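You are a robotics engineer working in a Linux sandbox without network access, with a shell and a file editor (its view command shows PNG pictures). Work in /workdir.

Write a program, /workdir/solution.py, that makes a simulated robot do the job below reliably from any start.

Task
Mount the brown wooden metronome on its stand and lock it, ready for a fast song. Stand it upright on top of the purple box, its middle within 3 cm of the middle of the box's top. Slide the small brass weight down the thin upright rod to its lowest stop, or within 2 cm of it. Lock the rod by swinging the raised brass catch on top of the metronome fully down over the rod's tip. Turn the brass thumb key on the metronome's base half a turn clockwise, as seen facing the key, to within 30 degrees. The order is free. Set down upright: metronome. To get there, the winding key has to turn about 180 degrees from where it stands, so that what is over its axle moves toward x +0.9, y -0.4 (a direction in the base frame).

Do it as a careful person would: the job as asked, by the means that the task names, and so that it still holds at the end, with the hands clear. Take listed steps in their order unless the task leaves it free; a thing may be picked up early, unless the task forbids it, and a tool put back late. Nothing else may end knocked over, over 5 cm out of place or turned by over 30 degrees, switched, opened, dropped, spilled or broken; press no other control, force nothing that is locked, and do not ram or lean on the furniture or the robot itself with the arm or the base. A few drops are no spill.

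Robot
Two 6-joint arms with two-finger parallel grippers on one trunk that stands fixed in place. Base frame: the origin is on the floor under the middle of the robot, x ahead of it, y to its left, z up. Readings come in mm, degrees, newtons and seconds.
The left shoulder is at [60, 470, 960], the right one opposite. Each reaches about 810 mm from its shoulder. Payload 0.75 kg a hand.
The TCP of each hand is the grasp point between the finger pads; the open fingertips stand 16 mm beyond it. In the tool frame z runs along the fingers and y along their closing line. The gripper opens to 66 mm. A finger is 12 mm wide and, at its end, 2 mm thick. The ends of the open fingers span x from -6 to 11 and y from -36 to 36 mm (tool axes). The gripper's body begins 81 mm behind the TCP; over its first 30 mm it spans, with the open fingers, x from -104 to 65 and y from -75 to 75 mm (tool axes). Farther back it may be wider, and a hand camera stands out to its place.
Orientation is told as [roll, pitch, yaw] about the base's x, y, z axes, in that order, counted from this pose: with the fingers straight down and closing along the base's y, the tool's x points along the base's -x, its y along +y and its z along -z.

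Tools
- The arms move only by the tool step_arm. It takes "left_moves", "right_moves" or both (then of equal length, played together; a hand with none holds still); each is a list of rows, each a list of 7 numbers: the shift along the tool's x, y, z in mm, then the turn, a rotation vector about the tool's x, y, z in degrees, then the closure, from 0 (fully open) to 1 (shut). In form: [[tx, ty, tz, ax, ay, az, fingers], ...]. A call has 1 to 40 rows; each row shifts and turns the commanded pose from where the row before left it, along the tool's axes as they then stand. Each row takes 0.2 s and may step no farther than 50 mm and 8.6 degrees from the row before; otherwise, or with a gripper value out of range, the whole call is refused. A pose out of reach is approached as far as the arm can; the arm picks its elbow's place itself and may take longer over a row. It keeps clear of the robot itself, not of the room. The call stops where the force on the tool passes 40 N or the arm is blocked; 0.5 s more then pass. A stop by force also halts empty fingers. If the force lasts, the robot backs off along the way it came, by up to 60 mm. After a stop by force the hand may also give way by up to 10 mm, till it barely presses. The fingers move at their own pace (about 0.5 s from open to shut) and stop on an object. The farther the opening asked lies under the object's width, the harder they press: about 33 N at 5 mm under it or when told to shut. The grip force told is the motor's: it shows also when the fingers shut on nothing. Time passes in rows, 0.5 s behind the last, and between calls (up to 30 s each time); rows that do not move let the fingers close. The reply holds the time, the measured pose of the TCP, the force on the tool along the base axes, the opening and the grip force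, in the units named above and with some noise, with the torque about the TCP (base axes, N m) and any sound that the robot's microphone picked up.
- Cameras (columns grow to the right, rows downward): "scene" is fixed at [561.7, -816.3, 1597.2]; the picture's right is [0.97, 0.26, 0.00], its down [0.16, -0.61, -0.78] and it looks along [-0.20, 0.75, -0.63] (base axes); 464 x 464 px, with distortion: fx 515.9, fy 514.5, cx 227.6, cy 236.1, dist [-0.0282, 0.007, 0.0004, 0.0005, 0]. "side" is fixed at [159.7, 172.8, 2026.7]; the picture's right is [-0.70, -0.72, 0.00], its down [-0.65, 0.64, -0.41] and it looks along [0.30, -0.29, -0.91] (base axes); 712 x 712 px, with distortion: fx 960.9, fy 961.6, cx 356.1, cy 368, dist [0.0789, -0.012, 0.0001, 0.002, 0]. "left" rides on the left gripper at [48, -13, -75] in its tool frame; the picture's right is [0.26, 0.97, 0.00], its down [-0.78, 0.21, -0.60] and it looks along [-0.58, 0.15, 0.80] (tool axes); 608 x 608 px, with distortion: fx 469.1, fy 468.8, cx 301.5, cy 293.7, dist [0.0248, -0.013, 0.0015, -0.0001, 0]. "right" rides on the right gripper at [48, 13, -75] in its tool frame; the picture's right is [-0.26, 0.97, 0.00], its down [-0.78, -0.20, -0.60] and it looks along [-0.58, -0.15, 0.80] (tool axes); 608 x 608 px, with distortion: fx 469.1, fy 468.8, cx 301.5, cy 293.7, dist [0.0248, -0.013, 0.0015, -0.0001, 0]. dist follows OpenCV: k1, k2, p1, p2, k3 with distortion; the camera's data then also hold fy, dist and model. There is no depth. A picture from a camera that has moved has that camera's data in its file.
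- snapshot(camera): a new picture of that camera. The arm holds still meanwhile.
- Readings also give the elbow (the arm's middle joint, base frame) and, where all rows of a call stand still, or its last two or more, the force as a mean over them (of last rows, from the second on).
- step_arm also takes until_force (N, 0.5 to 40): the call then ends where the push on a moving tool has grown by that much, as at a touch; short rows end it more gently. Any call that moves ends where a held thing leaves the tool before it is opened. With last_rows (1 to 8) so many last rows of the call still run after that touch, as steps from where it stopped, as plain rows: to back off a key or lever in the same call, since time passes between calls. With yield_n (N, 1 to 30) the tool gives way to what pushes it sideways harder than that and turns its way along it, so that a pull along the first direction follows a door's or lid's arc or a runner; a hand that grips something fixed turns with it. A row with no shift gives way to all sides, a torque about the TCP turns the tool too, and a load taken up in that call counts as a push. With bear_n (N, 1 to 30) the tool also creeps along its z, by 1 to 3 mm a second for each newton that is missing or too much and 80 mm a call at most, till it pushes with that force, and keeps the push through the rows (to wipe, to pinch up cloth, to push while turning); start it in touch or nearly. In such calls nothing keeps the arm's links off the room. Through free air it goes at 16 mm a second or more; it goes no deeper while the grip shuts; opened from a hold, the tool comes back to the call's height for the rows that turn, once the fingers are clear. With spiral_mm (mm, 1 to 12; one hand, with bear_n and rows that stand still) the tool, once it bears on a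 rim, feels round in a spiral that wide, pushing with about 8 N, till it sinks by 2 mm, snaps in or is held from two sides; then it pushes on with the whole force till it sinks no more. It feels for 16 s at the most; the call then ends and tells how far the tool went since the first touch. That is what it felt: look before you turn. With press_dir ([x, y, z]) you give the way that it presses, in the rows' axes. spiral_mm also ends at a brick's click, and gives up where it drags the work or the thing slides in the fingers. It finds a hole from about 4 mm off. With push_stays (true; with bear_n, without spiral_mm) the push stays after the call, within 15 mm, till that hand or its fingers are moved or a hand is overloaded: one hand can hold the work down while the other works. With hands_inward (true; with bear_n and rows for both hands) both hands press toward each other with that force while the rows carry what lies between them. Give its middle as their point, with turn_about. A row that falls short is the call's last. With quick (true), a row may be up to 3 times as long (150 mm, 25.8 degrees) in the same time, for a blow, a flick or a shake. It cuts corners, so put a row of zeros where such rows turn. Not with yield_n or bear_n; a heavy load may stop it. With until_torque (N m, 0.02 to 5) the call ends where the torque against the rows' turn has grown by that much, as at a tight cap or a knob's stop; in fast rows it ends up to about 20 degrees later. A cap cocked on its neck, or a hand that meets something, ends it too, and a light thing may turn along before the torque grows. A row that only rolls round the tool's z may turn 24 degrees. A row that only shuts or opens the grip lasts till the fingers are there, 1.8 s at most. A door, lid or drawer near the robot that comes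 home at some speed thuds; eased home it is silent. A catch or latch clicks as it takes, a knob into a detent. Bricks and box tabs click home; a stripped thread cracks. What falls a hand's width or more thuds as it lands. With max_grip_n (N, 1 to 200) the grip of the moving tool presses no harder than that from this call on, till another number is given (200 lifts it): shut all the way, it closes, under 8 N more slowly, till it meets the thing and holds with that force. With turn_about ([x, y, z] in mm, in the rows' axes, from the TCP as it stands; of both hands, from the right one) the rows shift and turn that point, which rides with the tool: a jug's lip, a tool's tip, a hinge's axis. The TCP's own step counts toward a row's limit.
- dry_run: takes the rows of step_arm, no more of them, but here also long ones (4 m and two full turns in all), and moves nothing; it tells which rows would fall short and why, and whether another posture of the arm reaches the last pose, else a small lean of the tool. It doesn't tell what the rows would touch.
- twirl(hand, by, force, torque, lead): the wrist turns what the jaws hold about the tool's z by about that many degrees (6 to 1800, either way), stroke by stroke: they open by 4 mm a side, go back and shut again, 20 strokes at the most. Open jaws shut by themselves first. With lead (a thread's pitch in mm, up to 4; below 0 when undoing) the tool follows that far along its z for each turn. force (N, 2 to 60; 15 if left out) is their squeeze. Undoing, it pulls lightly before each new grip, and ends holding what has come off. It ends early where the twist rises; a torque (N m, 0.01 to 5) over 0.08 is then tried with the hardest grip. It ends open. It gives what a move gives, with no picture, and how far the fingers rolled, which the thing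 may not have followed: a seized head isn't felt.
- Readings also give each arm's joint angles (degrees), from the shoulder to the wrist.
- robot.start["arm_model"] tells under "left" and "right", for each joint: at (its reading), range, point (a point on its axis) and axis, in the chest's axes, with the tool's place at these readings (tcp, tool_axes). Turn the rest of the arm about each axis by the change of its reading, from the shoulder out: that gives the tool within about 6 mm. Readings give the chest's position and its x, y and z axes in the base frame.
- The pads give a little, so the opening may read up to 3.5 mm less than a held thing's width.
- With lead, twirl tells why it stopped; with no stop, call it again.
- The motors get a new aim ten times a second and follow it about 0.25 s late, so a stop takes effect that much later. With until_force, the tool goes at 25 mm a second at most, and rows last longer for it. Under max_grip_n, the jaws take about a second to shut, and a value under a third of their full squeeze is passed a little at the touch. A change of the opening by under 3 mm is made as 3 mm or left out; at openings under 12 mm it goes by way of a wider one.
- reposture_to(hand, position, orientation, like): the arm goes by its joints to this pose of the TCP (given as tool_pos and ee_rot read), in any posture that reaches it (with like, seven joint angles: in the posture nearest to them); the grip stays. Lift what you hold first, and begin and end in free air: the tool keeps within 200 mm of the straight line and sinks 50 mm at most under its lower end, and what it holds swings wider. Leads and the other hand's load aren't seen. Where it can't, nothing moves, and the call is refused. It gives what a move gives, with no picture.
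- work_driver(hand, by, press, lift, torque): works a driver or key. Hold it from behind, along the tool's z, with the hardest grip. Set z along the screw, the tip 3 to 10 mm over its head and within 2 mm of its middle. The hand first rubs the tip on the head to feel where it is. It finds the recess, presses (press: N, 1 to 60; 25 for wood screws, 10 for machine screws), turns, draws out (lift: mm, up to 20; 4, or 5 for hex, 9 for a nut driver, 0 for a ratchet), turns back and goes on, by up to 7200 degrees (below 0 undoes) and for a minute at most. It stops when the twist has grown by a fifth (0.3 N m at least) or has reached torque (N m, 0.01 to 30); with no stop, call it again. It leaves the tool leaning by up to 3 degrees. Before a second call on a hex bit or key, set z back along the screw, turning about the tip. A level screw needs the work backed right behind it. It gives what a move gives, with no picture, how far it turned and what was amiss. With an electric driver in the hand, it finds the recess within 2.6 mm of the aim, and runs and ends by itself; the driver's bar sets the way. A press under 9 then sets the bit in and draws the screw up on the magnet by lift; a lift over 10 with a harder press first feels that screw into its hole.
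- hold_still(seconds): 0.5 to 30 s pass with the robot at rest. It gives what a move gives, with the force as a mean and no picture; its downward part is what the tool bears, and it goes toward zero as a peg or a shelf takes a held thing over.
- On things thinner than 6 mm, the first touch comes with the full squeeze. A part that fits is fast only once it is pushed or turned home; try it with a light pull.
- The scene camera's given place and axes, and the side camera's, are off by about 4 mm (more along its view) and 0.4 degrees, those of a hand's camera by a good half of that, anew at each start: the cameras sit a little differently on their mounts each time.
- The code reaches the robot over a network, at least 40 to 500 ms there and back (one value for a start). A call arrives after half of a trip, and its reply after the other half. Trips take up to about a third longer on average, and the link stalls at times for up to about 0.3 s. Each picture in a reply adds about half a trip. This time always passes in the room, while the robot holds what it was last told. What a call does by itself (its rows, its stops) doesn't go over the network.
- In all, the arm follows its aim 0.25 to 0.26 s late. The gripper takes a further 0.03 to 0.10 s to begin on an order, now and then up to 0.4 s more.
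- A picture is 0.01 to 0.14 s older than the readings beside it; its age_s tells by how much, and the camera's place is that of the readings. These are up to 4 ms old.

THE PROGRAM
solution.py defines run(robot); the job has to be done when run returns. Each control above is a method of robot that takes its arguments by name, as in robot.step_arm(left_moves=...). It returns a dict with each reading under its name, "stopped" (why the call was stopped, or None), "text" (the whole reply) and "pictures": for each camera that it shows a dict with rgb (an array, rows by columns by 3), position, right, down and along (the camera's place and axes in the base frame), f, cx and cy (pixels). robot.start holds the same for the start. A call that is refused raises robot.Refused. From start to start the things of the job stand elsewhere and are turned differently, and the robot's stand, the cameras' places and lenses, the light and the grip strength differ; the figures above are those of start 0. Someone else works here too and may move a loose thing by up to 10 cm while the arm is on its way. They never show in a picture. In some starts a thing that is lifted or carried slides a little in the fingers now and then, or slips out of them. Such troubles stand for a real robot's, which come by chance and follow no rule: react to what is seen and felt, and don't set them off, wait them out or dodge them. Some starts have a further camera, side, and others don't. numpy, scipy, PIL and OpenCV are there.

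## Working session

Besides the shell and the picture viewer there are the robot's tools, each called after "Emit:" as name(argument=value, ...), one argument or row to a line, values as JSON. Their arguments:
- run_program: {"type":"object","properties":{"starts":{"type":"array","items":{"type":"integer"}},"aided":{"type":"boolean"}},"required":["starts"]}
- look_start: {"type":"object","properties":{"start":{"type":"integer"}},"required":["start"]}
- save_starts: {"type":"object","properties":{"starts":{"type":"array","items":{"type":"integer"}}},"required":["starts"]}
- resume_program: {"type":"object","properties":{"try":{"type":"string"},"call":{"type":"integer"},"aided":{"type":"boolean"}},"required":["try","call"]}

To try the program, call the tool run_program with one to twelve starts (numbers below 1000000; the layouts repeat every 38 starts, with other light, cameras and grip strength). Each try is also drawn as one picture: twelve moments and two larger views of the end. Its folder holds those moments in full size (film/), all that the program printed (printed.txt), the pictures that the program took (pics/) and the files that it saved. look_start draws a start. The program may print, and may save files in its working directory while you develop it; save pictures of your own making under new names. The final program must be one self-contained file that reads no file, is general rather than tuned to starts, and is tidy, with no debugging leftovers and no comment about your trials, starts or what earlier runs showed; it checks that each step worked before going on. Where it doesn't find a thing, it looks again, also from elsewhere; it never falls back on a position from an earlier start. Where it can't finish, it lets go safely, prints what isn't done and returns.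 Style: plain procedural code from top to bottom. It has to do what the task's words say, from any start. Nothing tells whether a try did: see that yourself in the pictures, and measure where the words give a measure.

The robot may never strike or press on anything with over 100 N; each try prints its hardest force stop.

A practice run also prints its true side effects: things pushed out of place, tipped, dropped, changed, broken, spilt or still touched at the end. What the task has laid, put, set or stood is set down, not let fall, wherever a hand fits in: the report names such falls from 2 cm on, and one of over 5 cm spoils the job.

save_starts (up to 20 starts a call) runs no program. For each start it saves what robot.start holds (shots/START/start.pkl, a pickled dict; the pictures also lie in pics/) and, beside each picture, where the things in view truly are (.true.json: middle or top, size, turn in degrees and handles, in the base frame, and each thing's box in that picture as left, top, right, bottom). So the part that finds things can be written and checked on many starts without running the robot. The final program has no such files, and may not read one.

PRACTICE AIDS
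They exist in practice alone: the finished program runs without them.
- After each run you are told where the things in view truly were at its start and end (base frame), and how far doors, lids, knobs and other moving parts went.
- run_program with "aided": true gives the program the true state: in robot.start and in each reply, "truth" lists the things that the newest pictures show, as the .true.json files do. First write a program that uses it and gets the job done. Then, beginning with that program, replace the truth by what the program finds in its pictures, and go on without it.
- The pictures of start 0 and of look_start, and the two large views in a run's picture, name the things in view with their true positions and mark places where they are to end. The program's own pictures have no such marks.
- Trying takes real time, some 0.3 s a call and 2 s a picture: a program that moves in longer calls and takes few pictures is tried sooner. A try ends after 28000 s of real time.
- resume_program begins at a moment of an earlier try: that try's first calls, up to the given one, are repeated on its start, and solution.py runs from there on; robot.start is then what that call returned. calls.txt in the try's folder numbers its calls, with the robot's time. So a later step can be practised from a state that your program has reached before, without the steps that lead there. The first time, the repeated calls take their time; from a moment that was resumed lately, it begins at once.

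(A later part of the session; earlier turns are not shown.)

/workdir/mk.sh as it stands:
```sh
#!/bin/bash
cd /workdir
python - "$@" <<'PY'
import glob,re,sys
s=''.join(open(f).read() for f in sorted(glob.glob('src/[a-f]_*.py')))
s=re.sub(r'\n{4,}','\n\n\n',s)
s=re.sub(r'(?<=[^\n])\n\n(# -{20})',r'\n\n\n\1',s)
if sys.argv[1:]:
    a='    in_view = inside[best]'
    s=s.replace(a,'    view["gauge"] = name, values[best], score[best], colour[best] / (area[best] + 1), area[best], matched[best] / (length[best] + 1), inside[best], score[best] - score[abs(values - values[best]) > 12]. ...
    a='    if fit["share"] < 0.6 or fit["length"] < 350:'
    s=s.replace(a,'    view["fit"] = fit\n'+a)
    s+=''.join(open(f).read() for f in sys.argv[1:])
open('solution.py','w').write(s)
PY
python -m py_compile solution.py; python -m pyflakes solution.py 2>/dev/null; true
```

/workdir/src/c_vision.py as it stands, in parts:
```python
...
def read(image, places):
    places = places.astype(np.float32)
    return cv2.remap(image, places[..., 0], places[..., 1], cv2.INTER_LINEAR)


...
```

```bash
cd /workdir && ./mk.sh && md5sum solution.py && wc solution.py && awk 'length>120' solution.py | wc -l && grep -n -i -E "truth|open\(|pickle|imwrite|log\(|debug|start [0-9]|trial|TODO" solution.py; python - <<'PY'
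import ast,re
s=open('/workdir/solution.py').read()
t=ast.parse(s)
names=[n.name for n in t.body if isinstance(n,ast.FunctionDef)]
for n in t.body:
    if isinstance(n,ast.Assign):
        for x in n.targets:
            names+= [y.id for y in ast.walk(x) if isinstance(y,ast.Name)]
print([n for n in names if len(re.findall(r'\b'+n+r'\b',s))<2], len(names), len(set(names)))
PY
cp solution.py final_v3.py.txt; rm -rf src_v7; cp -r src src_v7; cat src/c_vision.py
```

```text
5b6f6b1d6f73017f8a4e6b360600e4dd  solution.py
 1513  9259 70112 solution.py
0
428:    logs = np.log(smooth + 12)
810:    yellow = np.log((view["rgb"][..., 1] + 4) / (view["rgb"][..., 2] + 4))
1001:def plan(metronome, box, todo, key_turn, failures):
1015:    if todo[0] in ("rod", "catch") and possible(todo[0], 0):
1016:        return possible(todo[0], 0)[:1]
1017:    queue, done, order = [(0, 0, 0, tuple(todo), [])], set(), itertools.count(1)
['run'] 174 174

# ---------------------------------------------------------------- shapes

BLOCK_EDGES = np.array([(a, a | b) for a in range(8) for b in (1, 2, 4) if not a & b])
BLOCK_FACES = np.array([(0, 4, 2), (1, 3, 5), (0, 1, 4), (2, 6, 3), (0, 2, 1), (4, 5, 6)])
FINGER_HULL = [(-4, -1, 17), (10, -1, 17), (-4, 4, 17), (10, 4, 17), (-25, 2, -48), (-25, 20, -48),
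               (22, 28, -48), (26, 2, -48)]
FINGER_OUTLINE = [((-1.26, -0.36, 16), (8.03, -0.36, 16)), ((-1.26, -0.36, 16), (-19.72, 4.75, -35)),
                  ((8.03, 3.0, 16), (18.69, 23.96, -35))]


def block(x, y, z, top_x=None):
    """The corners of a block, which tapers to top_x if that is given."""
    return np.array([((top_x if k and top_x else x)[i], y[j], z[k])
                     for k in (0, 1) for j in (0, 1) for i in (0, 1)], float)


def metronome_parts(weight=153.0, catch=80.0, key=0.0):
    """The blocks of the metronome, for a height of the weight and angles of catch and key."""
    hinge = shift(*CATCH_HINGE) @ turn("x", -catch)
    return {
        "base": block((-54.5, 54.5), (-44.3, 44.3), (0, 59.8)),
        "tower": block((-49.3, 49.3), (-14.4, 39.7), (59.8, 220.3), (-14.6, 14.6)),
        "scale": block((-11.4, 11.4), (-15.0, -13), (74.4, 206.8)),
        "rod": block((-2.2, 2.2), (-27.5, -26), (61, 215)),
        "weight": block((-9.3, 9.3), (-33.7, -22.5), (weight - 8.3, weight + 7.7)),
        "key": carried(shift(*KEY_AXLE) @ turn("y", key), block((-13.5, 13.5), (-72.5, -57), (-2.7, 2.7))),
        "catch": carried(hinge, block((-8.2, 8.2), (-35, 0), (-0.5, 2.3))),
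        "left prong": carried(hinge, block((-7.5, -3.8), (-24, -13), (-14.5, -0.5))),
        "right prong": carried(hinge, block((3.8, 7.5), (-24, -13), (-14.5, -0.5))),
    }


def box_parts():
    x, y, z = BOX_SIZE
    return {"box": block((-x / 2, x / 2), (-y / 2, y / 2), (0, z))}


def leaning(lean, parts):
    return {name: carried(lean, corners) for name, corners in parts.items()}


def footed(pose, z):
    """The metronome's pose raised or lowered until the lowest corner of its base and key is at height z."""
    parts = metronome_parts()
    return shift(0, 0, z - carried(pose, [parts["base"], parts["key"]])[..., 2].min()) @ pose


def lying_pose(up):
    """The metronome lying with this direction up, its middle over the origin."""
    axis = np.cross(up, (0, 0, 1))
    return footed(stepped(np.r_[0, 0, 0, axis / norm(axis) * math.degrees(math.acos(up[2]))]) @ shift(0, 0, -100), 0)


def shape(parts, names=None):
    """The edges of the named parts, and the face planes of all parts, which may hide them."""
    solids = np.array(list(parts.values()))
    corner = solids[:, BLOCK_FACES]
    normal = np.cross(corner[:, :, 1] - corner[:, :, 0], corner[:, :, 2] - corner[:, :, 0])
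    normal /= norm(normal, axis=2, keepdims=True)
    blocks = np.array([parts[name] for name in names or parts])
    return {"blocks": blocks, "edges": blocks[:, BLOCK_EDGES].reshape(-1, 2, 3), "normal": normal,
            "offset": (normal * corner[:, :, 0]).sum(2), "slack": 0.6}


def hidden(model, points, eye):
    """Which points the model's solids hide from the eye."""
    if "normal" not in model:
        return np.zeros(len(points), bool)
    depth = np.einsum("sfk,pk->psf", model["normal"], points) - model["offset"] + 0.3
    rate = np.einsum("sfk,pk->psf", model["normal"], eye - points)
    cross = -depth / np.where(abs(rate) < 1e-9, 1e-9, rate)
    return (np.where(rate < 0, cross, 0).max(2) < np.where(rate >= 0, cross, 1).min(2)).any(1)


# ---------------------------------------------------------------- pictures

def camera_pose(picture):
    u, _, v = np.linalg.svd(np.c_[picture["right"], picture["down"], picture["along"]])
    pose = shift(*picture["position"])
    pose[:3, :3] = u @ v
    return pose


def prepared(picture, eye):
    """A picture with its gradients; eye is the camera's pose in the frame in which poses are wanted."""
    smooth = cv2.GaussianBlur(np.asarray(picture["rgb"], np.float32), (0, 0), 1.0)
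    logs = np.log(smooth + 12)
    free = np.zeros(smooth.shape[:2], np.uint8)
    free[4:-4, 4:-4] = 1
    return {"rgb": smooth, "gx": cv2.Sobel(logs, -1, 1, 0) / 8, "gy": cv2.Sobel(logs, -1, 0, 1) / 8,
            "free": free, "eye": eye, "from_base": inv(eye), "maps": {},
            "focal": np.array([picture["f"], picture.get("fy", picture["f"])]),
            "centre": np.array([picture["cx"], picture["cy"]]), "dist": picture.get("dist", np.zeros(5))}


def pixels(view, pose, points):
    p = carried(view["from_base"] @ pose, points)
    xy = np.clip(p[..., :2] / np.maximum(p[..., 2:], 1), -20, 20)
    x, y = np.moveaxis(np.clip(xy, -0.8, 0.8), -1, 0)
    k1, k2, p1, p2, k3 = view["dist"]
    r = x * x + y * y
    bend = np.stack([2 * p1 * x * y + p2 * (r + 2 * x * x), p1 * (r + 2 * y * y) + 2 * p2 * x * y], -1)
    return (xy * (1 + r * (k1 + r * (k2 + r * k3)))[..., None] + bend) * view["focal"] + view["centre"]


def ground_point(view, pixel, z):
    """Where the ray through a pixel meets the height z."""
    flat = cv2.undistortPoints(((pixel - view["centre"]) / view["focal"]).reshape(1, 1, 2), np.eye(3),
                               np.asarray(view["dist"], float)).ravel()
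    ray, origin = view["eye"][:3, :3] @ np.r_[flat, 1], view["eye"][:3, 3]
    return origin + ray * (z - origin[2]) / min(ray[2], -1e-3)


def read(image, places):
    places = places.astype(np.float32)
    return cv2.remap(image, places[..., 0], places[..., 1], cv2.INTER_LINEAR)


def silhouette(view, pose, blocks):
    mask = np.zeros_like(view["free"])
    for corners in blocks:
        cv2.fillConvexPoly(mask, cv2.convexHull(pixels(view, pose, corners).round().astype(np.int32)), 1)
    return mask


def ignore(view, pose, blocks, margin):
    """Leave what these blocks cover out of all fits."""
    view["free"] &= 1 - cv2.dilate(silhouette(view, pose, blocks), np.ones((2 * margin + 1,) * 2))
    view["maps"] = {}


def ignore_arm(view, arm):
    centres, radii = arm_balls(arm["hand"], joints_of(arm))
    centres = np.r_[centres, np.linspace(shoulder(arm["hand"]), centres[-7], 7)]
    depths = np.maximum(carried(view["from_base"], centres)[:, 2], 100)
    sizes = (np.r_[radii, np.full(7, 45)] + 10) * view["focal"][0] / depths
    for (x, y), size in zip(pixels(view, np.eye(4), centres), sizes):
        cv2.circle(view["free"], (int(x), int(y)), int(size), 0, -1)


def purple(view):
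    r, g, b = np.moveaxis(view["rgb"], 2, 0)
    return (b > 1.12 * g + 2) & (r > 1.05 * g) & (b > 0.55 * r)


def wooden(view):
    r, g, b = np.moveaxis(view["rgb"], 2, 0)
    return (r > 1.12 * g) & (g > 0.92 * b) & (r > 1.25 * b)


# ---------------------------------------------------------------- fitting a shape to a picture's edges

def edge_pieces(view, pose, model, length):
    """The model's visible edges, cut into pieces of about that many pixels."""
    edges = model["edges"]
    ends = pixels(view, pose, edges)
    span = np.minimum(norm(ends[:, 1] - ends[:, 0], axis=1), 1500)
    count = np.where(span < length / 4, 0, np.maximum(1, np.round(span / length))).astype(int)
    edge = np.repeat(np.arange(len(edges)), count)
    index = np.arange(len(edge)) - np.repeat(np.cumsum(count) - count, count)
    share = np.c_[index + 0.1, index + 0.9] / count[edge, None]
    pieces = edges[edge, :1] + share[..., None] * (edges[edge, 1:] - edges[edge, :1])
    eye = (inv(pose) @ view["eye"])[:3, 3]
    return pieces[~hidden(model, pieces.reshape(-1, 3), eye).reshape(-1, 2).any(1)]


def edge_maps(view, shrink, pad):
    """For twelve directions, how clearly an edge of that direction passes near each pixel."""
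    if (shrink, pad) not in view["maps"]:
        gx, gy, free = (cv2.resize(view[name], None, fx=1 / shrink, fy=1 / shrink, interpolation=cv2.INTER_AREA)
                        for name in ("gx", "gy", "free"))
        xx, yy, xy = (gx * gx).mean(2), (gy * gy).mean(2), (gx * gy).mean(2)
        maps = []
        for angle in np.arange(12) * math.pi / 6:
            match = np.maximum(0, ((xx - yy) * math.cos(angle) + 2 * xy * math.sin(angle)) / (xx + yy + 1e-9))
            clear = cv2.dilate(match ** 3 * (xx + yy) / (xx + yy + 0.025 ** 2), np.ones((3, 3)))
            clear = cv2.GaussianBlur(clear, (0, 0), 1.0)
            clear = np.where(free > 0, clear - cv2.blur(clear, (25, 25)), 0.05)
            maps.append(np.pad(clear, pad, constant_values=0.05).astype(np.float32))
        view["maps"][shrink, pad] = maps
    return view["maps"][shrink, pad]


def best_slide(view, pose, model, reach, shrink):
    """Slide the model's outline over the picture: the best score and its shift in pixels."""
    r = int(reach / shrink)
    maps = edge_maps(view, shrink, 2 * r)
    ends = pixels(view, pose, edge_pieces(view, pose, model, 4 * shrink + 2))
    along = ends[:, 1] - ends[:, 0]
    direction = np.round(np.arctan2(along[:, 1], along[:, 0]) / math.pi * 12 + 6).astype(int) % 12
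    corner = np.round((ends.mean(1) + 0.5) / shrink - 0.5).astype(int) + r
    length = norm(along, axis=1).astype(np.float32)
    total = np.zeros((2 * r + 1, 2 * r + 1), np.float32)
    for (x, y), d, w in zip(corner, direction, length):
        if 0 <= x < maps[0].shape[1] - 2 * r and 0 <= y < maps[0].shape[0] - 2 * r:
            total += maps[d][y:y + 2 * r + 1, x:x + 2 * r + 1] * w
    y, x = np.unravel_index(total.argmax(), total.shape)
    return total[y, x] / max(length.sum(), 1), np.array([x - r, y - r]) * shrink


def nearest_edges(view, pose, pieces, reach):
    """For each piece: its normal, the distance to the picture's edge, that edge's clearness, the length seen."""
    ends = pixels(view, pose, pieces)
    along = ends[:, 1] - ends[:, 0]
    length = np.maximum(norm(along, axis=1), 1e-6)
    normal = np.c_[-along[:, 1], along[:, 0]] / length[:, None]
    offsets = np.arange(-reach - 1, reach + 1.1, 0.5)
    line = ends[:, :1] + np.linspace(0, 1, 6)[:, None] * along[:, None]
    grid = (line[:, :, None] + offsets[:, None] * normal[:, None, None]).reshape(len(pieces), -1, 2)
    slope = read(view["gx"], grid) * normal[:, :1, None] + read(view["gy"], grid) * normal[:, 1:, None]
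    strength = np.sqrt((slope.reshape(len(pieces), 6, -1, 3).mean(1) ** 2).mean(2))
    clear = strength ** 2 / (strength ** 2 + 0.02 ** 2)
    peak = (strength[:, 1:-1] >= strength[:, :-2]) & (strength[:, 1:-1] > strength[:, 2:])
    merit = peak * (clear * strength ** 0.3)[:, 1:-1] * np.exp(-(offsets[1:-1] / reach) ** 2)
    rows, best = np.arange(len(pieces)), merit.argmax(1) + 1
    before, top, after = (strength[rows, best + i] for i in (-1, 0, 1))
    seen = read(view["free"], ends).min(1) > 0
    found = seen & (merit.max(1) > 0)
    distance = offsets[best] + 0.25 * (before - after) / np.minimum(before - 2 * top + after, -1e-9)
    return normal, np.where(found, distance, 0), clear[rows, best] * found, length * seen


def sharers(places, normal, lengths):
    """For each piece, how many pieces lie on the same stretch of the picture's edge, itself included."""
    apart = places - places[:, None]
    across = abs((apart * normal[:, None]).sum(2))
    overlap = np.maximum(0, 1 - norm(apart, axis=2) / np.maximum(lengths[:, None] / 0.8, 1))
    return (overlap * (across < 2) * (abs(normal @ normal.T) > 0.98)).sum(1)


def refine(view, pose, model, spread, reaches=(10, 7, 5, 4, 3, 3), length=20, expected=None):
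    """Draw the model onto the picture's edges; spread is the covariance of its six axes about the expected pose.

    Returns the pose with its covariance, the share of the visible outline that lies on edges, and that
    length in pixels.
    """
    expected, stiffness = pose if expected is None else expected, inv(spread)
    nudges = [stepped(d) for d in 0.1 * np.eye(6)]
    for reach in reaches:
        pieces = edge_pieces(view, pose, model, length)
        if len(pieces) < 4:
            return {"pose": pose, "spread": spread, "share": 0.0, "length": 0.0}
        normal, distance, clear, seen = nearest_edges(view, pose, pieces, reach)
        middle = pieces.mean(1)
        here = pixels(view, pose, middle)
        slope = np.stack([((pixels(view, pose @ n, middle) - here) * normal).sum(1) / 0.1 for n in nudges], 1)
        noise = 1 + model.get("slack", 0) * view["focal"][0] / norm(carried(view["from_base"] @ pose, middle), axis=1)
        step, pull = np.zeros(6), stiffness @ step_between(expected, pose)
        for _ in range(6):
            miss = (distance - slope @ step) / (0.3 * reach * noise ** 0.5)
            w = clear * seen / length / (noise * (1 + miss ** 2)) ** 2
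            firmness = slope.T @ (w[:, None] * slope) + stiffness
            step = np.linalg.solve(firmness, slope.T @ (w * distance) - pull)
        pose = pose @ stepped(step)
    seen = seen / sharers(here + normal * distance[:, None], normal, seen)
    matched = (seen * clear * np.exp(-((distance - slope @ step) / (1.7 * noise ** 0.5)) ** 2)).sum()
    return {"pose": pose, "spread": inv(firmness), "share": matched / max(seen.sum(), 1), "length": matched}


def spreads(*deviations):
    return np.diag(np.square(deviations, dtype=float))


def rough_poses(view, guess, model, reach):
    """The likeliest poses of a model whose outline lies within reach pixels of the guess."""
    middle = carried(view["from_base"] @ guess, model["blocks"].mean((0, 1)))
    ray = middle / norm(middle)
    starts = []
    for roll in (-6, -3, 0, 3, 6):
        for scale in (0.92, 1, 1.08):
            moved = shift(*(middle * scale)) @ stepped(np.r_[0, 0, 0, ray * roll]) @ shift(*-middle)
            score, slide = best_slide(view, view["eye"] @ moved @ view["from_base"] @ guess, model, reach, 4)
            aim = ray / max(ray[2], 0.3) + np.r_[slide / view["focal"], 0]
            swing = stepped(np.r_[0, 0, 0, np.degrees(np.cross(ray, aim / norm(aim)))])
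            starts.append((score, view["eye"] @ swing @ moved @ view["from_base"] @ guess))
    return [guess] + [pose for _, pose in sorted(starts, key=lambda s: -s[0])[:5]]


def search_table(views, model, colour, z, places, yaws, spread, slop=0.2):
    """The best upright pose at height z within spread of one of the places, judged in all the views.

    The cameras may be turned by about slop degrees from how they are told.
    """
    top = model["blocks"][..., 2].max()
    starts = []
    for view in views:
        found = []
        reach = spread * view["focal"][0] / norm(view["eye"][:3, 3] - np.r_[np.mean(places, 0), z])
        for x, y in places:
            for yaw in yaws:
                pose = standing(x, y, z, yaw)
                score, slide = best_slide(view, pose, model, reach, 2)
                point = ground_point(view, pixels(view, pose, (0, 0, top / 3)) + slide, z + top / 3)
                found.append((score, standing(point[0], point[1], z, yaw)))
        starts += [pose for _, pose in sorted(found, key=lambda s: -s[0])[:16]]
    best = {"score": -1.0}
    masks = [colour(view) for view in views]
    for pose in starts:
        fits = []
        for view, mask in zip(views, masks):
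            fit = refine(view, pose, model, spreads(30, 30, 7.5 * slop, slop, slop, 10), (6, 4, 3, 2, 2), 10)
            inside = (silhouette(view, fit["pose"], model["blocks"]) & view["free"]) > 0
            whole = read(view["free"], pixels(view, fit["pose"], model["blocks"])).mean()
            score = fit["share"] * min(1, (mask & inside).sum() / (0.6 * inside.sum() + 1)) * min(1, whole / 0.7)
            fits.append((score, fit["pose"]))
        weight = np.array([score for score, _ in fits]) ** 6 + 1e-12
        score = 0.5 * (max(s for s, _ in fits) + np.mean([s for s, _ in fits]))
        if score > best["score"]:
            mean = np.average([p for _, p in fits], 0, weight)
            best = {"score": score, "pose": standing(mean[0, 3], mean[1, 3], z, yaw_of(mean))}
    return best



# ---------------------------------------------------------------- the hands' cameras

def on_both_fingers(points, gap):
    points = np.asarray(points, float) + (0, gap / 2, 0)
    return np.array([points, points * (1, -1, 1)])


def fit_mount(picture, told):
    """Where the camera truly sits on the hand, from the outline of the open fingers."""
    view = prepared(picture, told)
    model = {"edges": on_both_fingers(FINGER_OUTLINE, 66).reshape(-1, 2, 3)}
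    fits = [refine(view, shift(*start), model, spreads(2, 1.5, 2.5, 0.2, 0.2, 0.2), (14, 9, 6, 4, 3, 3))
            for start in np.r_[np.zeros((1, 3)), 3 * np.eye(3), -3 * np.eye(3)]]
    best = max(fits, key=lambda fit: fit["share"] - 0.003 * norm(fit["pose"][:3, 3]))
    return {"mount": inv(best["pose"]) @ told, "share": best["share"]}


def hand_view(arm):
    """A new picture from the hand, with its fingers left out."""
    picture = arm["robot"].snapshot(camera=arm["hand"])["pictures"][arm["hand"]]
    take_pose(arm, camera_pose(picture) @ inv(arm["told mount"]))
    if arm["gap"] > 65 and arm["camera"]["share"] < 0.9:
        arm["camera"] = max(arm["camera"], fit_mount(picture, arm["told mount"]), key=lambda fit: fit["share"])
    view = prepared(picture, pose_of(arm) @ arm["camera"]["mount"])
    ignore(view, pose_of(arm), on_both_fingers(FINGER_HULL, arm["gap"]), 3)
    return view


# ---------------------------------------------------------------- what is believed
# One Kalman filter holds the offsets of both arms' joint readings, the places (x, y, z, yaw) of the two
# things, and the error (x, y) that each fixed camera makes in all places alike.

SLOTS = {"left": slice(0, 6), "right": slice(6, 12), "metronome": slice(12, 16), "box": slice(16, 20),
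         "scene": slice(20, 22), "side": slice(22, 24)}
FIRST_SPREAD = spreads(*(1.0, 1.1, 1.3, 2.7, 2.0, 3.0) * 2, *(500, 500, 1, 180) * 2, 9, 9, 5, 5)
LOOSE = spreads(40, 40, 0, 12)
RESTARTS = np.array([(0, 0, 4, 0), (0, 0, 9, 0), (0, 0, 0, 3), (0, 0, 0, 7), (6, 0, 0, 0), (0, 6, 0, 0)])


def place_of(job, name):
    return standing(*job["mean"][SLOTS[name]])


def metronome_pose(job):
    return place_of(job, "metronome") @ job["lean"]


def has_fallen(job):
    return tilt_of(job["lean"]) > 45


def believe(job, name, pose, mm, deg):
    """Start afresh with a thing's place."""
    slot = SLOTS[name]
    job["mean"][slot] = *pose[:3, 3], yaw_of(pose)
    job["spread"][slot], job["spread"][:, slot] = 0, 0
    job["spread"][slot, slot] = spreads(mm, mm, 0.7, deg)


def believe_held(job, arm, held, z):
    """Take the metronome to be where the hand holds it, at height z, as surely as the arm's joints are known."""
    poses = [tool_pose(arm["hand"], joints_of(arm) + d) @ inv(held) for d in 0.01 * np.eye(7, 6, -1)]
    places = np.array([(*pose[:2, 3], z, yaw_of(pose)) for pose in poses])
    slot, change = SLOTS["metronome"], np.eye(len(job["mean"]))
    change[slot] = 0
    change[slot, SLOTS[arm["hand"]]] = 100 * wrap(places[1:] - places[0]).T
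    job["mean"][slot], job["spread"] = places[0], change @ job["spread"] @ change.T
    job["spread"][slot, slot] += spreads(5, 5, 0.7, 2.5)


def doubt(job, name, mm, deg):
    job["spread"][SLOTS[name], SLOTS[name]] += spreads(mm, mm, 0, deg)


def confirm(job, camera, name, found):
    """Learn from a fixed camera's fit of a thing, if it agrees with what is believed; tells whether it does."""
    slope = np.zeros((3, len(job["mean"])))
    slope[:, SLOTS[name]], slope[:, SLOTS[camera]] = np.eye(4)[[0, 1, 3]], np.eye(3, 2)
    miss = np.r_[found["pose"][:2, 3], yaw_of(found["pose"])] - slope @ job["mean"]
    miss[2] = wrap(miss[2], 180 if name == "box" else 360)
    firmness = inv(slope @ job["spread"] @ slope.T + spreads(4.5, 4.5, 3))
    if found["score"] < 0.5 or miss @ firmness @ miss > 20:
        return False
    gain = job["spread"] @ slope.T @ firmness
    job["mean"] += gain @ miss
    job["spread"] -= gain @ slope @ job["spread"]
    return True


def sensitivity(job, arm, name):
    """How the thing's apparent pose depends on the filter's values, and the covariance of all other errors."""
    tool, thing, place = pose_of(arm), place_of(job, name), job["mean"][SLOTS[name]]
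    slope = np.zeros((6, len(job["mean"])))
    slope[:, SLOTS[arm["hand"]]] = np.transpose(
        [step_between(thing, tool @ inv(tool_pose(arm["hand"], joints_of(arm) + d)) @ thing) for d in 0.01 * np.eye(6)])
    slope[:, SLOTS[name]] = np.transpose([step_between(thing, standing(*(place + d))) for d in 0.01 * np.eye(4)])
    other = np.transpose([step_between(thing, tool @ stepped(d) @ inv(tool) @ thing) for d in 0.01 * np.eye(6)])
    return 100 * slope, 1e4 * other @ spreads(1.3, 1.3, 1.3, 0.4, 0.4, 0.4) @ other.T


def sight(job, arm, view, name, model):
    """Fit a thing in a hand's picture and learn from it; returns its pose as that hand sees it, or None.

    The thing is taken either to be where it is believed to be, or to have been moved.
    """
    guess, tool = place_of(job, name), pose_of(arm)
    slope, noise = sensitivity(job, arm, name)
    noise += has_fallen(job) * spreads(0, 0, 6, 5, 5, 0)

    def attempt(start, moved):
        prior = job["spread"].copy()
        prior[SLOTS[name], SLOTS[name]] += moved * LOOSE
        spread = slope @ prior @ slope.T + noise
        fit = refine(view, start, model, spread, expected=guess)
        step = step_between(guess, fit["pose"])
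        merit = (1.2 - 0.2 * moved) * fit["length"] * fit["share"] / (1 + (step @ inv(spread) @ step / 50) ** 2)
        return dict(fit, merit=merit, moved=moved, prior=prior, before=spread, step=step)

    fits = [attempt(start, moved) for start in rough_poses(view, guess, model, 100) for moved in (0, 1)]
    fit = max(fits, key=lambda f: f["merit"])
    fits += [attempt(fit["pose"] @ standing(*sign * nudge), fit["moved"]) for nudge in RESTARTS for sign in (-1, 1)]
    fit = max(fits, key=lambda f: f["merit"])
    if fit["share"] < 0.6 or fit["length"] < 350:
        return None
    gain = fit["prior"] @ slope.T @ inv(fit["before"])
    job["mean"] += gain @ fit["step"]
    job["spread"][:] = fit["prior"] - gain @ (fit["before"] - fit["spread"]) @ gain.T
    view["eye"] = pose_of(arm) @ inv(tool) @ view["eye"]
    view["from_base"] = inv(view["eye"])
    return pose_of(arm) @ inv(tool) @ fit["pose"]


# ---------------------------------------------------------------- reading the movable parts

BRASS_PARTS = {"weight": (("weight",), np.arange(WEIGHT_LOWEST - 4, 202, 2)),
               "catch": (("catch", "left prong", "right prong"), np.arange(-4, 85, 4)),
               "key": (("key",), np.arange(-90, 90, 5))}


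def outline_match(view, pose, model, reach=3):
    """The length of the model's outline that lies on edges, and its whole visible length."""
    pieces = edge_pieces(view, pose, model, 10)
    if len(pieces) == 0:
        return 0.0, 0.0
    _, distance, clear, seen = nearest_edges(view, pose, pieces, reach)
    return (seen * clear * np.exp(-(1.5 * distance / reach) ** 2)).sum(), seen.sum()


def gauge(view, pose, state, name):
    """The height or angle of a brass part, from its colour and outline; None if the picture doesn't tell."""
    names, values = BRASS_PARTS[name]
    case = silhouette(view, pose, [metronome_parts()[part] for part in ("base", "tower")]) > 0
    free = view["free"] > 0
    if not (case & free).any():
        return None
    yellow = np.log((view["rgb"][..., 1] + 4) / (view["rgb"][..., 2] + 4))
    brass = np.clip((yellow - np.median(yellow[case & free]) - 0.1) / 0.3, 0, 1)
    if (inv(pose) @ view["eye"])[1, 3] > -15:
        free &= ~case
    rows = []
    for value in values:
        model = shape(metronome_parts(**dict(state, **{name: value})), names)
        whole = silhouette(view, pose, model["blocks"]) > 0
        inside = read(view["free"], pixels(view, pose, model["blocks"])).mean()
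        rows.append((brass[whole & free].sum(), (whole & free).sum(), *outline_match(view, pose, model), inside))
    colour, area, matched, length, inside = np.transpose(rows)
    score = (colour - 0.4 * area) / (area.max() + 1) + (matched - 0.3 * length) / (length.max() + 1)
    best = score.argmax()
    in_view = inside[best] >= 0.7 and area.max() >= 150
    alike = colour[best] >= 0.3 * area[best] - 40 and matched[best] >= 0.35 * length[best] - 10
    return float(values[best]) if in_view and alike else None
```

Emit:
run_program(
  starts=[260,261,262,263,264,265,266,267,268,269,270,271],
)

```text
start 260: the program ran to its end; ended at 210 s after 95 calls; force stops 0; side effects: none; picture: runs/043_start260/film.png
truly, at the start (base frame, mm): metronome middle [504.0, -230.0, 993.0], turned 120.0 degrees; pedal box middle [572.0, 20.0, 912.0], turned 106.0 degrees; metronome weight middle [528.0, -216.0, 1033.0], slid to 45.0 (shut 0.0, open 90.0); metronome catch middle [518.0, -222.0, 1119.0], turned to 80.0 degrees (shut 0.0, open 80.0); winding key middle [546.0, -177.0, 910.0], turned to -0.0 degrees (shut 0.0, open 360.0); metronome pendulum middle [527.0, -217.0, 1018.0], turned to 0.0 degrees (shut -28.0, open 28.0)
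truly, at the end (base frame, mm): metronome middle [573.0, 15.0, 1057.0], turned -152.0 degrees; pedal box middle [572.0, 20.0, 912.0], turned 106.0 degrees; metronome weight middle [559.0, 40.0, 1053.0], slid to -0.0 (shut 0.0, open 90.0); metronome catch middle [560.0, 39.0, 1164.0], turned to -0.0 degrees (shut 0.0, open 80.0); winding key middle [521.0, 58.0, 975.0], turned to 178.3 degrees (shut 0.0, open 360.0)
truly, parts that move: metronome weight slides from 0 (shut) to 90 (open) mm: 45 at the start, -0 to 45 on the way, -0 at the end; metronome catch turns from 0 (shut) to 80 (open) degrees: 80 at the start, -0 to 80 on the way, -0 at the end; winding key turns from 0 (shut) to 360 (open) degrees: -0 at the start, -0 to 178.3 on the way, 178.3 at the end; metronome pendulum turns from -28 (shut) to 28 (open) degrees: 0 at the start, -0.4 to 0.4 on the way, 0.4 at the end
Done.

start 261: the program ran to its end; ended at 203 s after 94 calls; force stops 0; side effects: none; picture: runs/043_start261/film.png
truly, at the start (base frame, mm): metronome middle [353.0, -22.0, 993.0], turned 96.0 degrees; pedal box middle [502.0, -12.0, 912.0], turned 93.0 degrees; metronome weight middle [381.0, -19.0, 1033.0], slid to 45.0 (shut 0.0, open 90.0); metronome catch middle [369.0, -20.0, 1119.0], turned to 80.0 degrees (shut 0.0, open 80.0); winding key middle [412.0, 9.0, 910.0], turned to -0.0 degrees (shut 0.0, open 360.0)
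truly, at the end (base frame, mm): metronome middle [503.0, -16.0, 1057.0], turned -175.0 degrees; pedal box middle [502.0, -12.0, 912.0], turned 93.0 degrees; metronome weight middle [500.0, 12.0, 1053.0], slid to -0.0 (shut 0.0, open 90.0); metronome catch middle [501.0, 11.0, 1164.0], turned to -0.0 degrees (shut 0.0, open 80.0); winding key middle [473.0, 44.0, 975.0], turned to 179.6 degrees (shut 0.0, open 360.0)
truly, parts that move: metronome weight slides from 0 (shut) to 90 (open) mm: 45 at the start, -0 to 45 on the way, -0 at the end; metronome catch turns from 0 (shut) to 80 (open) degrees: 80 at the start, -0 to 80 on the way, -0 at the end; winding key turns from 0 (shut) to 360 (open) degrees: -0 at the start, -0.2 to 179.6 on the way, 179.6 at the end; metronome pendulum turns from -28 (shut) to 28 (open) degrees: 0 at the start, -0.3 to 0.4 on the way, 0.4 at the end
Done.

start 262: the program ran to its end; ended at 169 s after 77 calls; force stops 0; side effects: none; picture: runs/043_start262/film.png
truly, at the start (base frame, mm): metronome middle [384.0, -115.0, 993.0], turned -116.0 degrees; pedal box middle [431.0, 95.0, 912.0], turned 43.0 degrees; metronome weight middle [359.0, -103.0, 1033.0], slid to 45.0 (shut 0.0, open 90.0); metronome catch middle [369.0, -108.0, 1119.0], turned to 80.0 degrees (shut 0.0, open 80.0); winding key middle [317.0, -110.0, 910.0], turned to -0.0 degrees (shut 0.0, open 360.0); metronome pendulum middle [360.0, -103.0, 1018.0], turned to 0.0 degrees (shut -28.0, open 28.0)
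truly, at the end (base frame, mm): metronome middle [430.0, 95.0, 1057.0], turned -41.0 degrees; pedal box middle [431.0, 95.0, 912.0], turned 43.0 degrees; metronome weight middle [412.0, 74.0, 1053.0], slid to -0.0 (shut 0.0, open 90.0); metronome catch middle [412.0, 75.0, 1164.0], turned to -0.0 degrees (shut 0.0, open 80.0); winding key middle [408.0, 32.0, 975.0], turned to 180.1 degrees (shut 0.0, open 360.0)
truly, parts that move: metronome weight slides from 0 (shut) to 90 (open) mm: 45 at the start, -0 to 45 on the way, -0 at the end; metronome catch turns from 0 (shut) to 80 (open) degrees: 80 at the start, -0 to 80 on the way, -0 at the end; winding key turns from 0 (shut) to 360 (open) degrees: -0 at the start, -0 to 180.1 on the way, 180.1 at the end; metronome pendulum turns from -28 (shut) to 28 (open) degrees: 0 at the start, -0.3 to 0.4 on the way, 0.4 at the end
Done.

start 263: the program ran to its end; ended at 236 s after 103 calls; force stops 0; side effects: none; picture: runs/043_start263/film.png
truly, at the start (base frame, mm): metronome middle [464.0, -33.0, 993.0], turned 81.0 degrees; pedal box middle [616.0, 11.0, 912.0], turned 150.0 degrees; metronome weight middle [491.0, -37.0, 1033.0], slid to 45.0 (shut 0.0, open 90.0); metronome catch middle [480.0, -36.0, 1119.0], turned to 80.0 degrees (shut 0.0, open 80.0); winding key middle [529.0, -18.0, 910.0], turned to -0.0 degrees (shut 0.0, open 360.0)
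truly, at the end (base frame, mm): metronome middle [616.0, 16.0, 1057.0], turned -25.0 degrees; pedal box middle [616.0, 11.0, 912.0], turned 150.0 degrees; metronome weight middle [605.0, -10.0, 1053.0], slid to -0.0 (shut 0.0, open 90.0); metronome catch middle [605.0, -9.0, 1164.0], turned to -0.0 degrees (shut 0.0, open 80.0); winding key middle [612.0, -51.0, 975.0], turned to 179.1 degrees (shut 0.0, open 360.0)
truly, parts that move: metronome weight slides from 0 (shut) to 90 (open) mm: 45 at the start, -0 to 45 on the way, -0 at the end; metronome catch turns from 0 (shut) to 80 (open) degrees: 80 at the start, -0 to 80 on the way, -0 at the end; winding key turns from 0 (shut) to 360 (open) degrees: -0 at the start, -0 to 179.1 on the way, 179.1 at the end; metronome pendulum turns from -28 (shut) to 28 (open) degrees: 0 at the start, -0.3 to 0.4 on the way, 0.4 at the end
Done.

start 264: the program ran to its end; ended at 326 s after 119 calls; force stops 0; side effects: none; picture: runs/043_start264/film.png
truly, at the start (base frame, mm): metronome middle [433.0, -51.0, 993.0], turned 37.0 degrees; pedal box middle [649.0, 123.0, 912.0], turned 97.0 degrees; metronome weight middle [450.0, -73.0, 1033.0], slid to 45.0 (shut 0.0, open 90.0); metronome catch middle [443.0, -64.0, 1119.0], turned to 80.0 degrees (shut 0.0, open 80.0); winding key middle [490.0, -86.0, 910.0], turned to -0.0 degrees (shut 0.0, open 360.0); metronome pendulum middle [449.0, -73.0, 1018.0], turned to 0.0 degrees (shut -28.0, open 28.0)
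truly, at the end (base frame, mm): metronome middle [649.0, 122.0, 1057.0], turned -97.0 degrees; pedal box middle [649.0, 123.0, 912.0], turned 97.0 degrees; metronome weight middle [621.0, 125.0, 1053.0], slid to -0.0 (shut 0.0, open 90.0); metronome catch middle [622.0, 125.0, 1164.0], turned to -0.0 degrees (shut 0.0, open 80.0); winding key middle [584.0, 104.0, 975.0], turned to 179.3 degrees (shut 0.0, open 360.0)
truly, parts that move: metronome weight slides from 0 (shut) to 90 (open) mm: 45 at the start, -0 to 45 on the way, -0 at the end; metronome catch turns from 0 (shut) to 80 (open) degrees: 80 at the start, -0 to 80 on the way, -0 at the end; winding key turns from 0 (shut) to 360 (open) degrees: -0 at the start, -0 to 179.3 on the way, 179.3 at the end; metronome pendulum turns from -28 (shut) to 28 (open) degrees: 0 at the start, -0.1 to 0.4 on the way, 0.4 at the end
Done.

start 265: the program ran to its end; ended at 411 s after 159 calls; force stops 0; side effects: none; picture: runs/043_start265/film.png
truly, at the start (base frame, mm): metronome middle [372.0, -130.0, 993.0], turned 164.0 degrees; pedal box middle [587.0, -52.0, 912.0], turned 138.0 degrees; metronome weight middle [380.0, -103.0, 1033.0], slid to 45.0 (shut 0.0, open 90.0); metronome catch middle [377.0, -114.0, 1119.0], turned to 80.0 degrees (shut 0.0, open 80.0); winding key middle [365.0, -63.0, 910.0], turned to -0.0 degrees (shut 0.0, open 360.0); metronome pendulum middle [380.0, -104.0, 1018.0], turned to 0.0 degrees (shut -28.0, open 28.0)
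truly, at the end (base frame, mm): metronome middle [587.0, -56.0, 1057.0], turned -151.0 degrees; pedal box middle [587.0, -52.0, 912.0], turned 138.0 degrees; metronome weight middle [573.0, -32.0, 1053.0], slid to -0.0 (shut 0.0, open 90.0); metronome catch middle [574.0, -32.0, 1164.0], turned to -0.0 degrees (shut 0.0, open 80.0); winding key middle [535.0, -13.0, 975.0], turned to 179.6 degrees (shut 0.0, open 360.0)
truly, parts that move: metronome weight slides from 0 (shut) to 90 (open) mm: 45 at the start, -0 to 45 on the way, -0 at the end; metronome catch turns from 0 (shut) to 80 (open) degrees: 80 at the start, -0 to 80 on the way, -0 at the end; winding key turns from 0 (shut) to 360 (open) degrees: -0 at the start, -0 to 179.6 on the way, 179.6 at the end; metronome pendulum turns from -28 (shut) to 28 (open) degrees: 0 at the start, -0.1 to 1.3 on the way, 0.4 at the end
The catch step did not work; looking again.
The metronome slipped from the hand.
The carry step did not work; looking again.
Done.

start 266: the program ran to its end; ended at 188 s after 73 calls; force stops 0; side effects: none; picture: runs/043_start266/film.png
truly, at the start (base frame, mm): metronome middle [545.0, -210.0, 993.0], turned -22.0 degrees; pedal box middle [467.0, 118.0, 912.0], turned 158.0 degrees; metronome weight middle [534.0, -236.0, 1033.0], slid to 45.0 (shut 0.0, open 90.0); metronome catch middle [539.0, -225.0, 1119.0], turned to 80.0 degrees (shut 0.0, open 80.0); winding key middle [545.0, -277.0, 910.0], turned to -0.0 degrees (shut 0.0, open 360.0); metronome pendulum middle [535.0, -235.0, 1018.0], turned to 0.0 degrees (shut -28.0, open 28.0)
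truly, at the end (base frame, mm): metronome middle [469.0, 118.0, 1057.0], turned -21.0 degrees; pedal box middle [467.0, 119.0, 912.0], turned 158.0 degrees; metronome weight middle [459.0, 91.0, 1053.0], slid to -0.0 (shut 0.0, open 90.0); metronome catch middle [459.0, 93.0, 1164.0], turned to -0.0 degrees (shut 0.0, open 80.0); winding key middle [469.0, 51.0, 975.0], turned to 179.3 degrees (shut 0.0, open 360.0)
truly, parts that move: metronome weight slides from 0 (shut) to 90 (open) mm: 45 at the start, -0 to 45 on the way, -0 at the end; metronome catch turns from 0 (shut) to 80 (open) degrees: 80 at the start, -0 to 80 on the way, -0 at the end; winding key turns from 0 (shut) to 360 (open) degrees: -0 at the start, -0.1 to 179.3 on the way, 179.3 at the end; metronome pendulum turns from -28 (shut) to 28 (open) degrees: 0 at the start, -0.4 to 0.4 on the way, 0.4 at the end
Done.

start 267: the program ran to its end; ended at 217 s after 95 calls; force stops 0; side effects: none; picture: runs/043_start267/film.png
truly, at the start (base frame, mm): metronome middle [473.0, -122.0, 993.0], turned 128.0 degrees; pedal box middle [532.0, 164.0, 912.0], turned 23.0 degrees; metronome weight middle [495.0, -105.0, 1033.0], slid to 45.0 (shut 0.0, open 90.0); metronome catch middle [486.0, -112.0, 1119.0], turned to 80.0 degrees (shut 0.0, open 80.0); winding key middle [506.0, -64.0, 910.0], turned to -0.0 degrees (shut 0.0, open 360.0); metronome pendulum middle [494.0, -105.0, 1018.0], turned to 0.0 degrees (shut -28.0, open 28.0)
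truly, at the end (base frame, mm): metronome middle [536.0, 160.0, 1057.0], turned -154.0 degrees; pedal box middle [532.0, 164.0, 912.0], turned 23.0 degrees; metronome weight middle [524.0, 185.0, 1053.0], slid to -0.0 (shut 0.0, open 90.0); metronome catch middle [524.0, 185.0, 1164.0], turned to -0.0 degrees (shut 0.0, open 80.0); winding key middle [487.0, 206.0, 975.0], turned to 179.1 degrees (shut 0.0, open 360.0)
truly, parts that move: metronome weight slides from 0 (shut) to 90 (open) mm: 45 at the start, -0 to 45 on the way, -0 at the end; metronome catch turns from 0 (shut) to 80 (open) degrees: 80 at the start, -0 to 80 on the way, -0 at the end; winding key turns from 0 (shut) to 360 (open) degrees: -0 at the start, -0.1 to 179.1 on the way, 179.1 at the end; metronome pendulum turns from -28 (shut) to 28 (open) degrees: 0 at the start, -0.4 to 0.4 on the way, 0.4 at the end
Done.

start 268: the program ran to its end; ended at 167 s after 73 calls; force stops 0; side effects: none; picture: runs/043_start268/film.png
truly, at the start (base frame, mm): metronome middle [459.0, 6.0, 993.0], turned -99.0 degrees; pedal box middle [625.0, -15.0, 912.0], turned 19.0 degrees; metronome weight middle [431.0, 10.0, 1033.0], slid to 45.0 (shut 0.0, open 90.0); metronome catch middle [443.0, 9.0, 1119.0], turned to 80.0 degrees (shut 0.0, open 80.0); winding key middle [394.0, -9.0, 910.0], turned to -0.0 degrees (shut 0.0, open 360.0)
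truly, at the end (base frame, mm): metronome middle [624.0, -12.0, 1057.0], turned -115.0 degrees; pedal box middle [625.0, -15.0, 912.0], turned 19.0 degrees; metronome weight middle [598.0, 0.0, 1053.0], slid to -0.0 (shut 0.0, open 90.0); metronome catch middle [600.0, 0.0, 1164.0], turned to -0.0 degrees (shut 0.0, open 80.0); winding key middle [557.0, -8.0, 975.0], turned to 173.7 degrees (shut 0.0, open 360.0)
truly, parts that move: metronome weight slides from 0 (shut) to 90 (open) mm: 45 at the start, -0 to 45 on the way, -0 at the end; metronome catch turns from 0 (shut) to 80 (open) degrees: 80 at the start, -0 to 80 on the way, -0 at the end; winding key turns from 0 (shut) to 360 (open) degrees: -0 at the start, -3.1 to 173.7 on the way, 173.7 at the end; metronome pendulum turns from -28 (shut) to 28 (open) degrees: 0 at the start, -0.2 to 0.4 on the way, 0.4 at the end
Done.

start 269: the program ran to its end; ended at 166 s after 72 calls; force stops 0; side effects: none; picture: runs/043_start269/film.png
truly, at the start (base frame, mm): metronome middle [491.0, -171.0, 993.0], turned 120.0 degrees; pedal box middle [452.0, -13.0, 912.0], turned -88.0 degrees; metronome weight middle [515.0, -157.0, 1033.0], slid to 45.0 (shut 0.0, open 90.0); metronome catch middle [505.0, -163.0, 1119.0], turned to 80.0 degrees (shut 0.0, open 80.0); winding key middle [532.0, -118.0, 910.0], turned to -0.0 degrees (shut 0.0, open 360.0); metronome pendulum middle [514.0, -157.0, 1018.0], turned to 0.0 degrees (shut -28.0, open 28.0)
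truly, at the end (base frame, mm): metronome middle [453.0, -12.0, 1057.0], turned -180.0 degrees; pedal box middle [452.0, -13.0, 912.0], turned -88.0 degrees; metronome weight middle [453.0, 16.0, 1053.0], slid to -0.0 (shut 0.0, open 90.0); metronome catch middle [453.0, 15.0, 1164.0], turned to -0.0 degrees (shut 0.0, open 80.0); winding key middle [428.0, 51.0, 975.0], turned to 179.5 degrees (shut 0.0, open 360.0)
truly, parts that move: metronome weight slides from 0 (shut) to 90 (open) mm: 45 at the start, -0 to 45 on the way, -0 at the end; metronome catch turns from 0 (shut) to 80 (open) degrees: 80 at the start, -0 to 80 on the way, -0 at the end; winding key turns from 0 (shut) to 360 (open) degrees: -0 at the start, -0.2 to 179.5 on the way, 179.5 at the end; metronome pendulum turns from -28 (shut) to 28 (open) degrees: 0 at the start, -0.3 to 0.4 on the way, 0.4 at the end
Done.

start 270: the program ran to its end; ended at 287 s after 123 calls; force stops 0; side effects: none; picture: runs/043_start270/film.png
truly, at the start (base frame, mm): metronome middle [396.0, -116.0, 993.0], turned -30.0 degrees; pedal box middle [571.0, 78.0, 912.0], turned -102.0 degrees; metronome weight middle [382.0, -140.0, 1033.0], slid to 45.0 (shut 0.0, open 90.0); metronome catch middle [388.0, -130.0, 1119.0], turned to 80.0 degrees (shut 0.0, open 80.0); winding key middle [386.0, -182.0, 910.0], turned to -0.0 degrees (shut 0.0, open 360.0); metronome pendulum middle [382.0, -139.0, 1018.0], turned to 0.0 degrees (shut -28.0, open 28.0)
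truly, at the end (base frame, mm): metronome middle [571.0, 79.0, 1057.0], turned -30.0 degrees; pedal box middle [571.0, 78.0, 912.0], turned -102.0 degrees; metronome weight middle [557.0, 54.0, 1053.0], slid to -0.0 (shut 0.0, open 90.0); metronome catch middle [557.0, 55.0, 1164.0], turned to -0.0 degrees (shut 0.0, open 80.0); winding key middle [561.0, 12.0, 975.0], turned to 179.4 degrees (shut 0.0, open 360.0)
truly, parts that move: metronome weight slides from 0 (shut) to 90 (open) mm: 45 at the start, -0 to 45 on the way, -0 at the end; metronome catch turns from 0 (shut) to 80 (open) degrees: 80 at the start, -0 to 80 on the way, -0 at the end; winding key turns from 0 (shut) to 360 (open) degrees: -0 at the start, -0 to 179.4 on the way, 179.4 at the end; metronome pendulum turns from -28 (shut) to 28 (open) degrees: 0 at the start, 0 to 0.6 on the way, 0.4 at the end
The metronome slipped from the hand.
The carry step did not work; looking again.
Done.

start 271: the program ran to its end; ended at 302 s after 114 calls; force stops 0; side effects: none; picture: runs/043_start271/film.png
truly, at the start (base frame, mm): metronome middle [382.0, -125.0, 993.0], turned -108.0 degrees; pedal box middle [609.0, -24.0, 912.0], turned -67.0 degrees; metronome weight middle [355.0, -116.0, 1033.0], slid to 45.0 (shut 0.0, open 90.0); metronome catch middle [366.0, -120.0, 1119.0], turned to 80.0 degrees (shut 0.0, open 80.0); winding key middle [315.0, -130.0, 910.0], turned to -0.0 degrees (shut 0.0, open 360.0); metronome pendulum middle [356.0, -117.0, 1018.0], turned to 0.0 degrees (shut -28.0, open 28.0)
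truly, at the end (base frame, mm): metronome middle [614.0, 15.0, 1057.0], turned -66.0 degrees; pedal box middle [609.0, -24.0, 912.0], turned -67.0 degrees; metronome weight middle [588.0, 4.0, 1073.0], slid to 20.1 (shut 0.0, open 90.0); metronome catch middle [589.0, 5.0, 1164.0], turned to -0.0 degrees (shut 0.0, open 80.0); winding key middle [566.0, -32.0, 975.0], turned to -0.0 degrees (shut 0.0, open 360.0)
truly, parts that move: metronome weight slides from 0 (shut) to 90 (open) mm: 45 at the start, 20.1 to 45 on the way, 20.1 at the end; metronome catch turns from 0 (shut) to 80 (open) degrees: 80 at the start, -0 to 80 on the way, -0 at the end; winding key turns from 0 (shut) to 360 (open) degrees: -0 at the start, -0 to -0 on the way, -0 at the end; metronome pendulum turns from -28 (shut) to 28 (open) degrees: 0 at the start, -0.4 to 0.3 on the way, -0 at the end
The carry step did not work; looking again.
The carry step did not work; looking again.
The carry step did not work; looking again.
The carry step did not work; looking again.
Neither arm can reach what is left to do.
Not done: carry, weight, key
```

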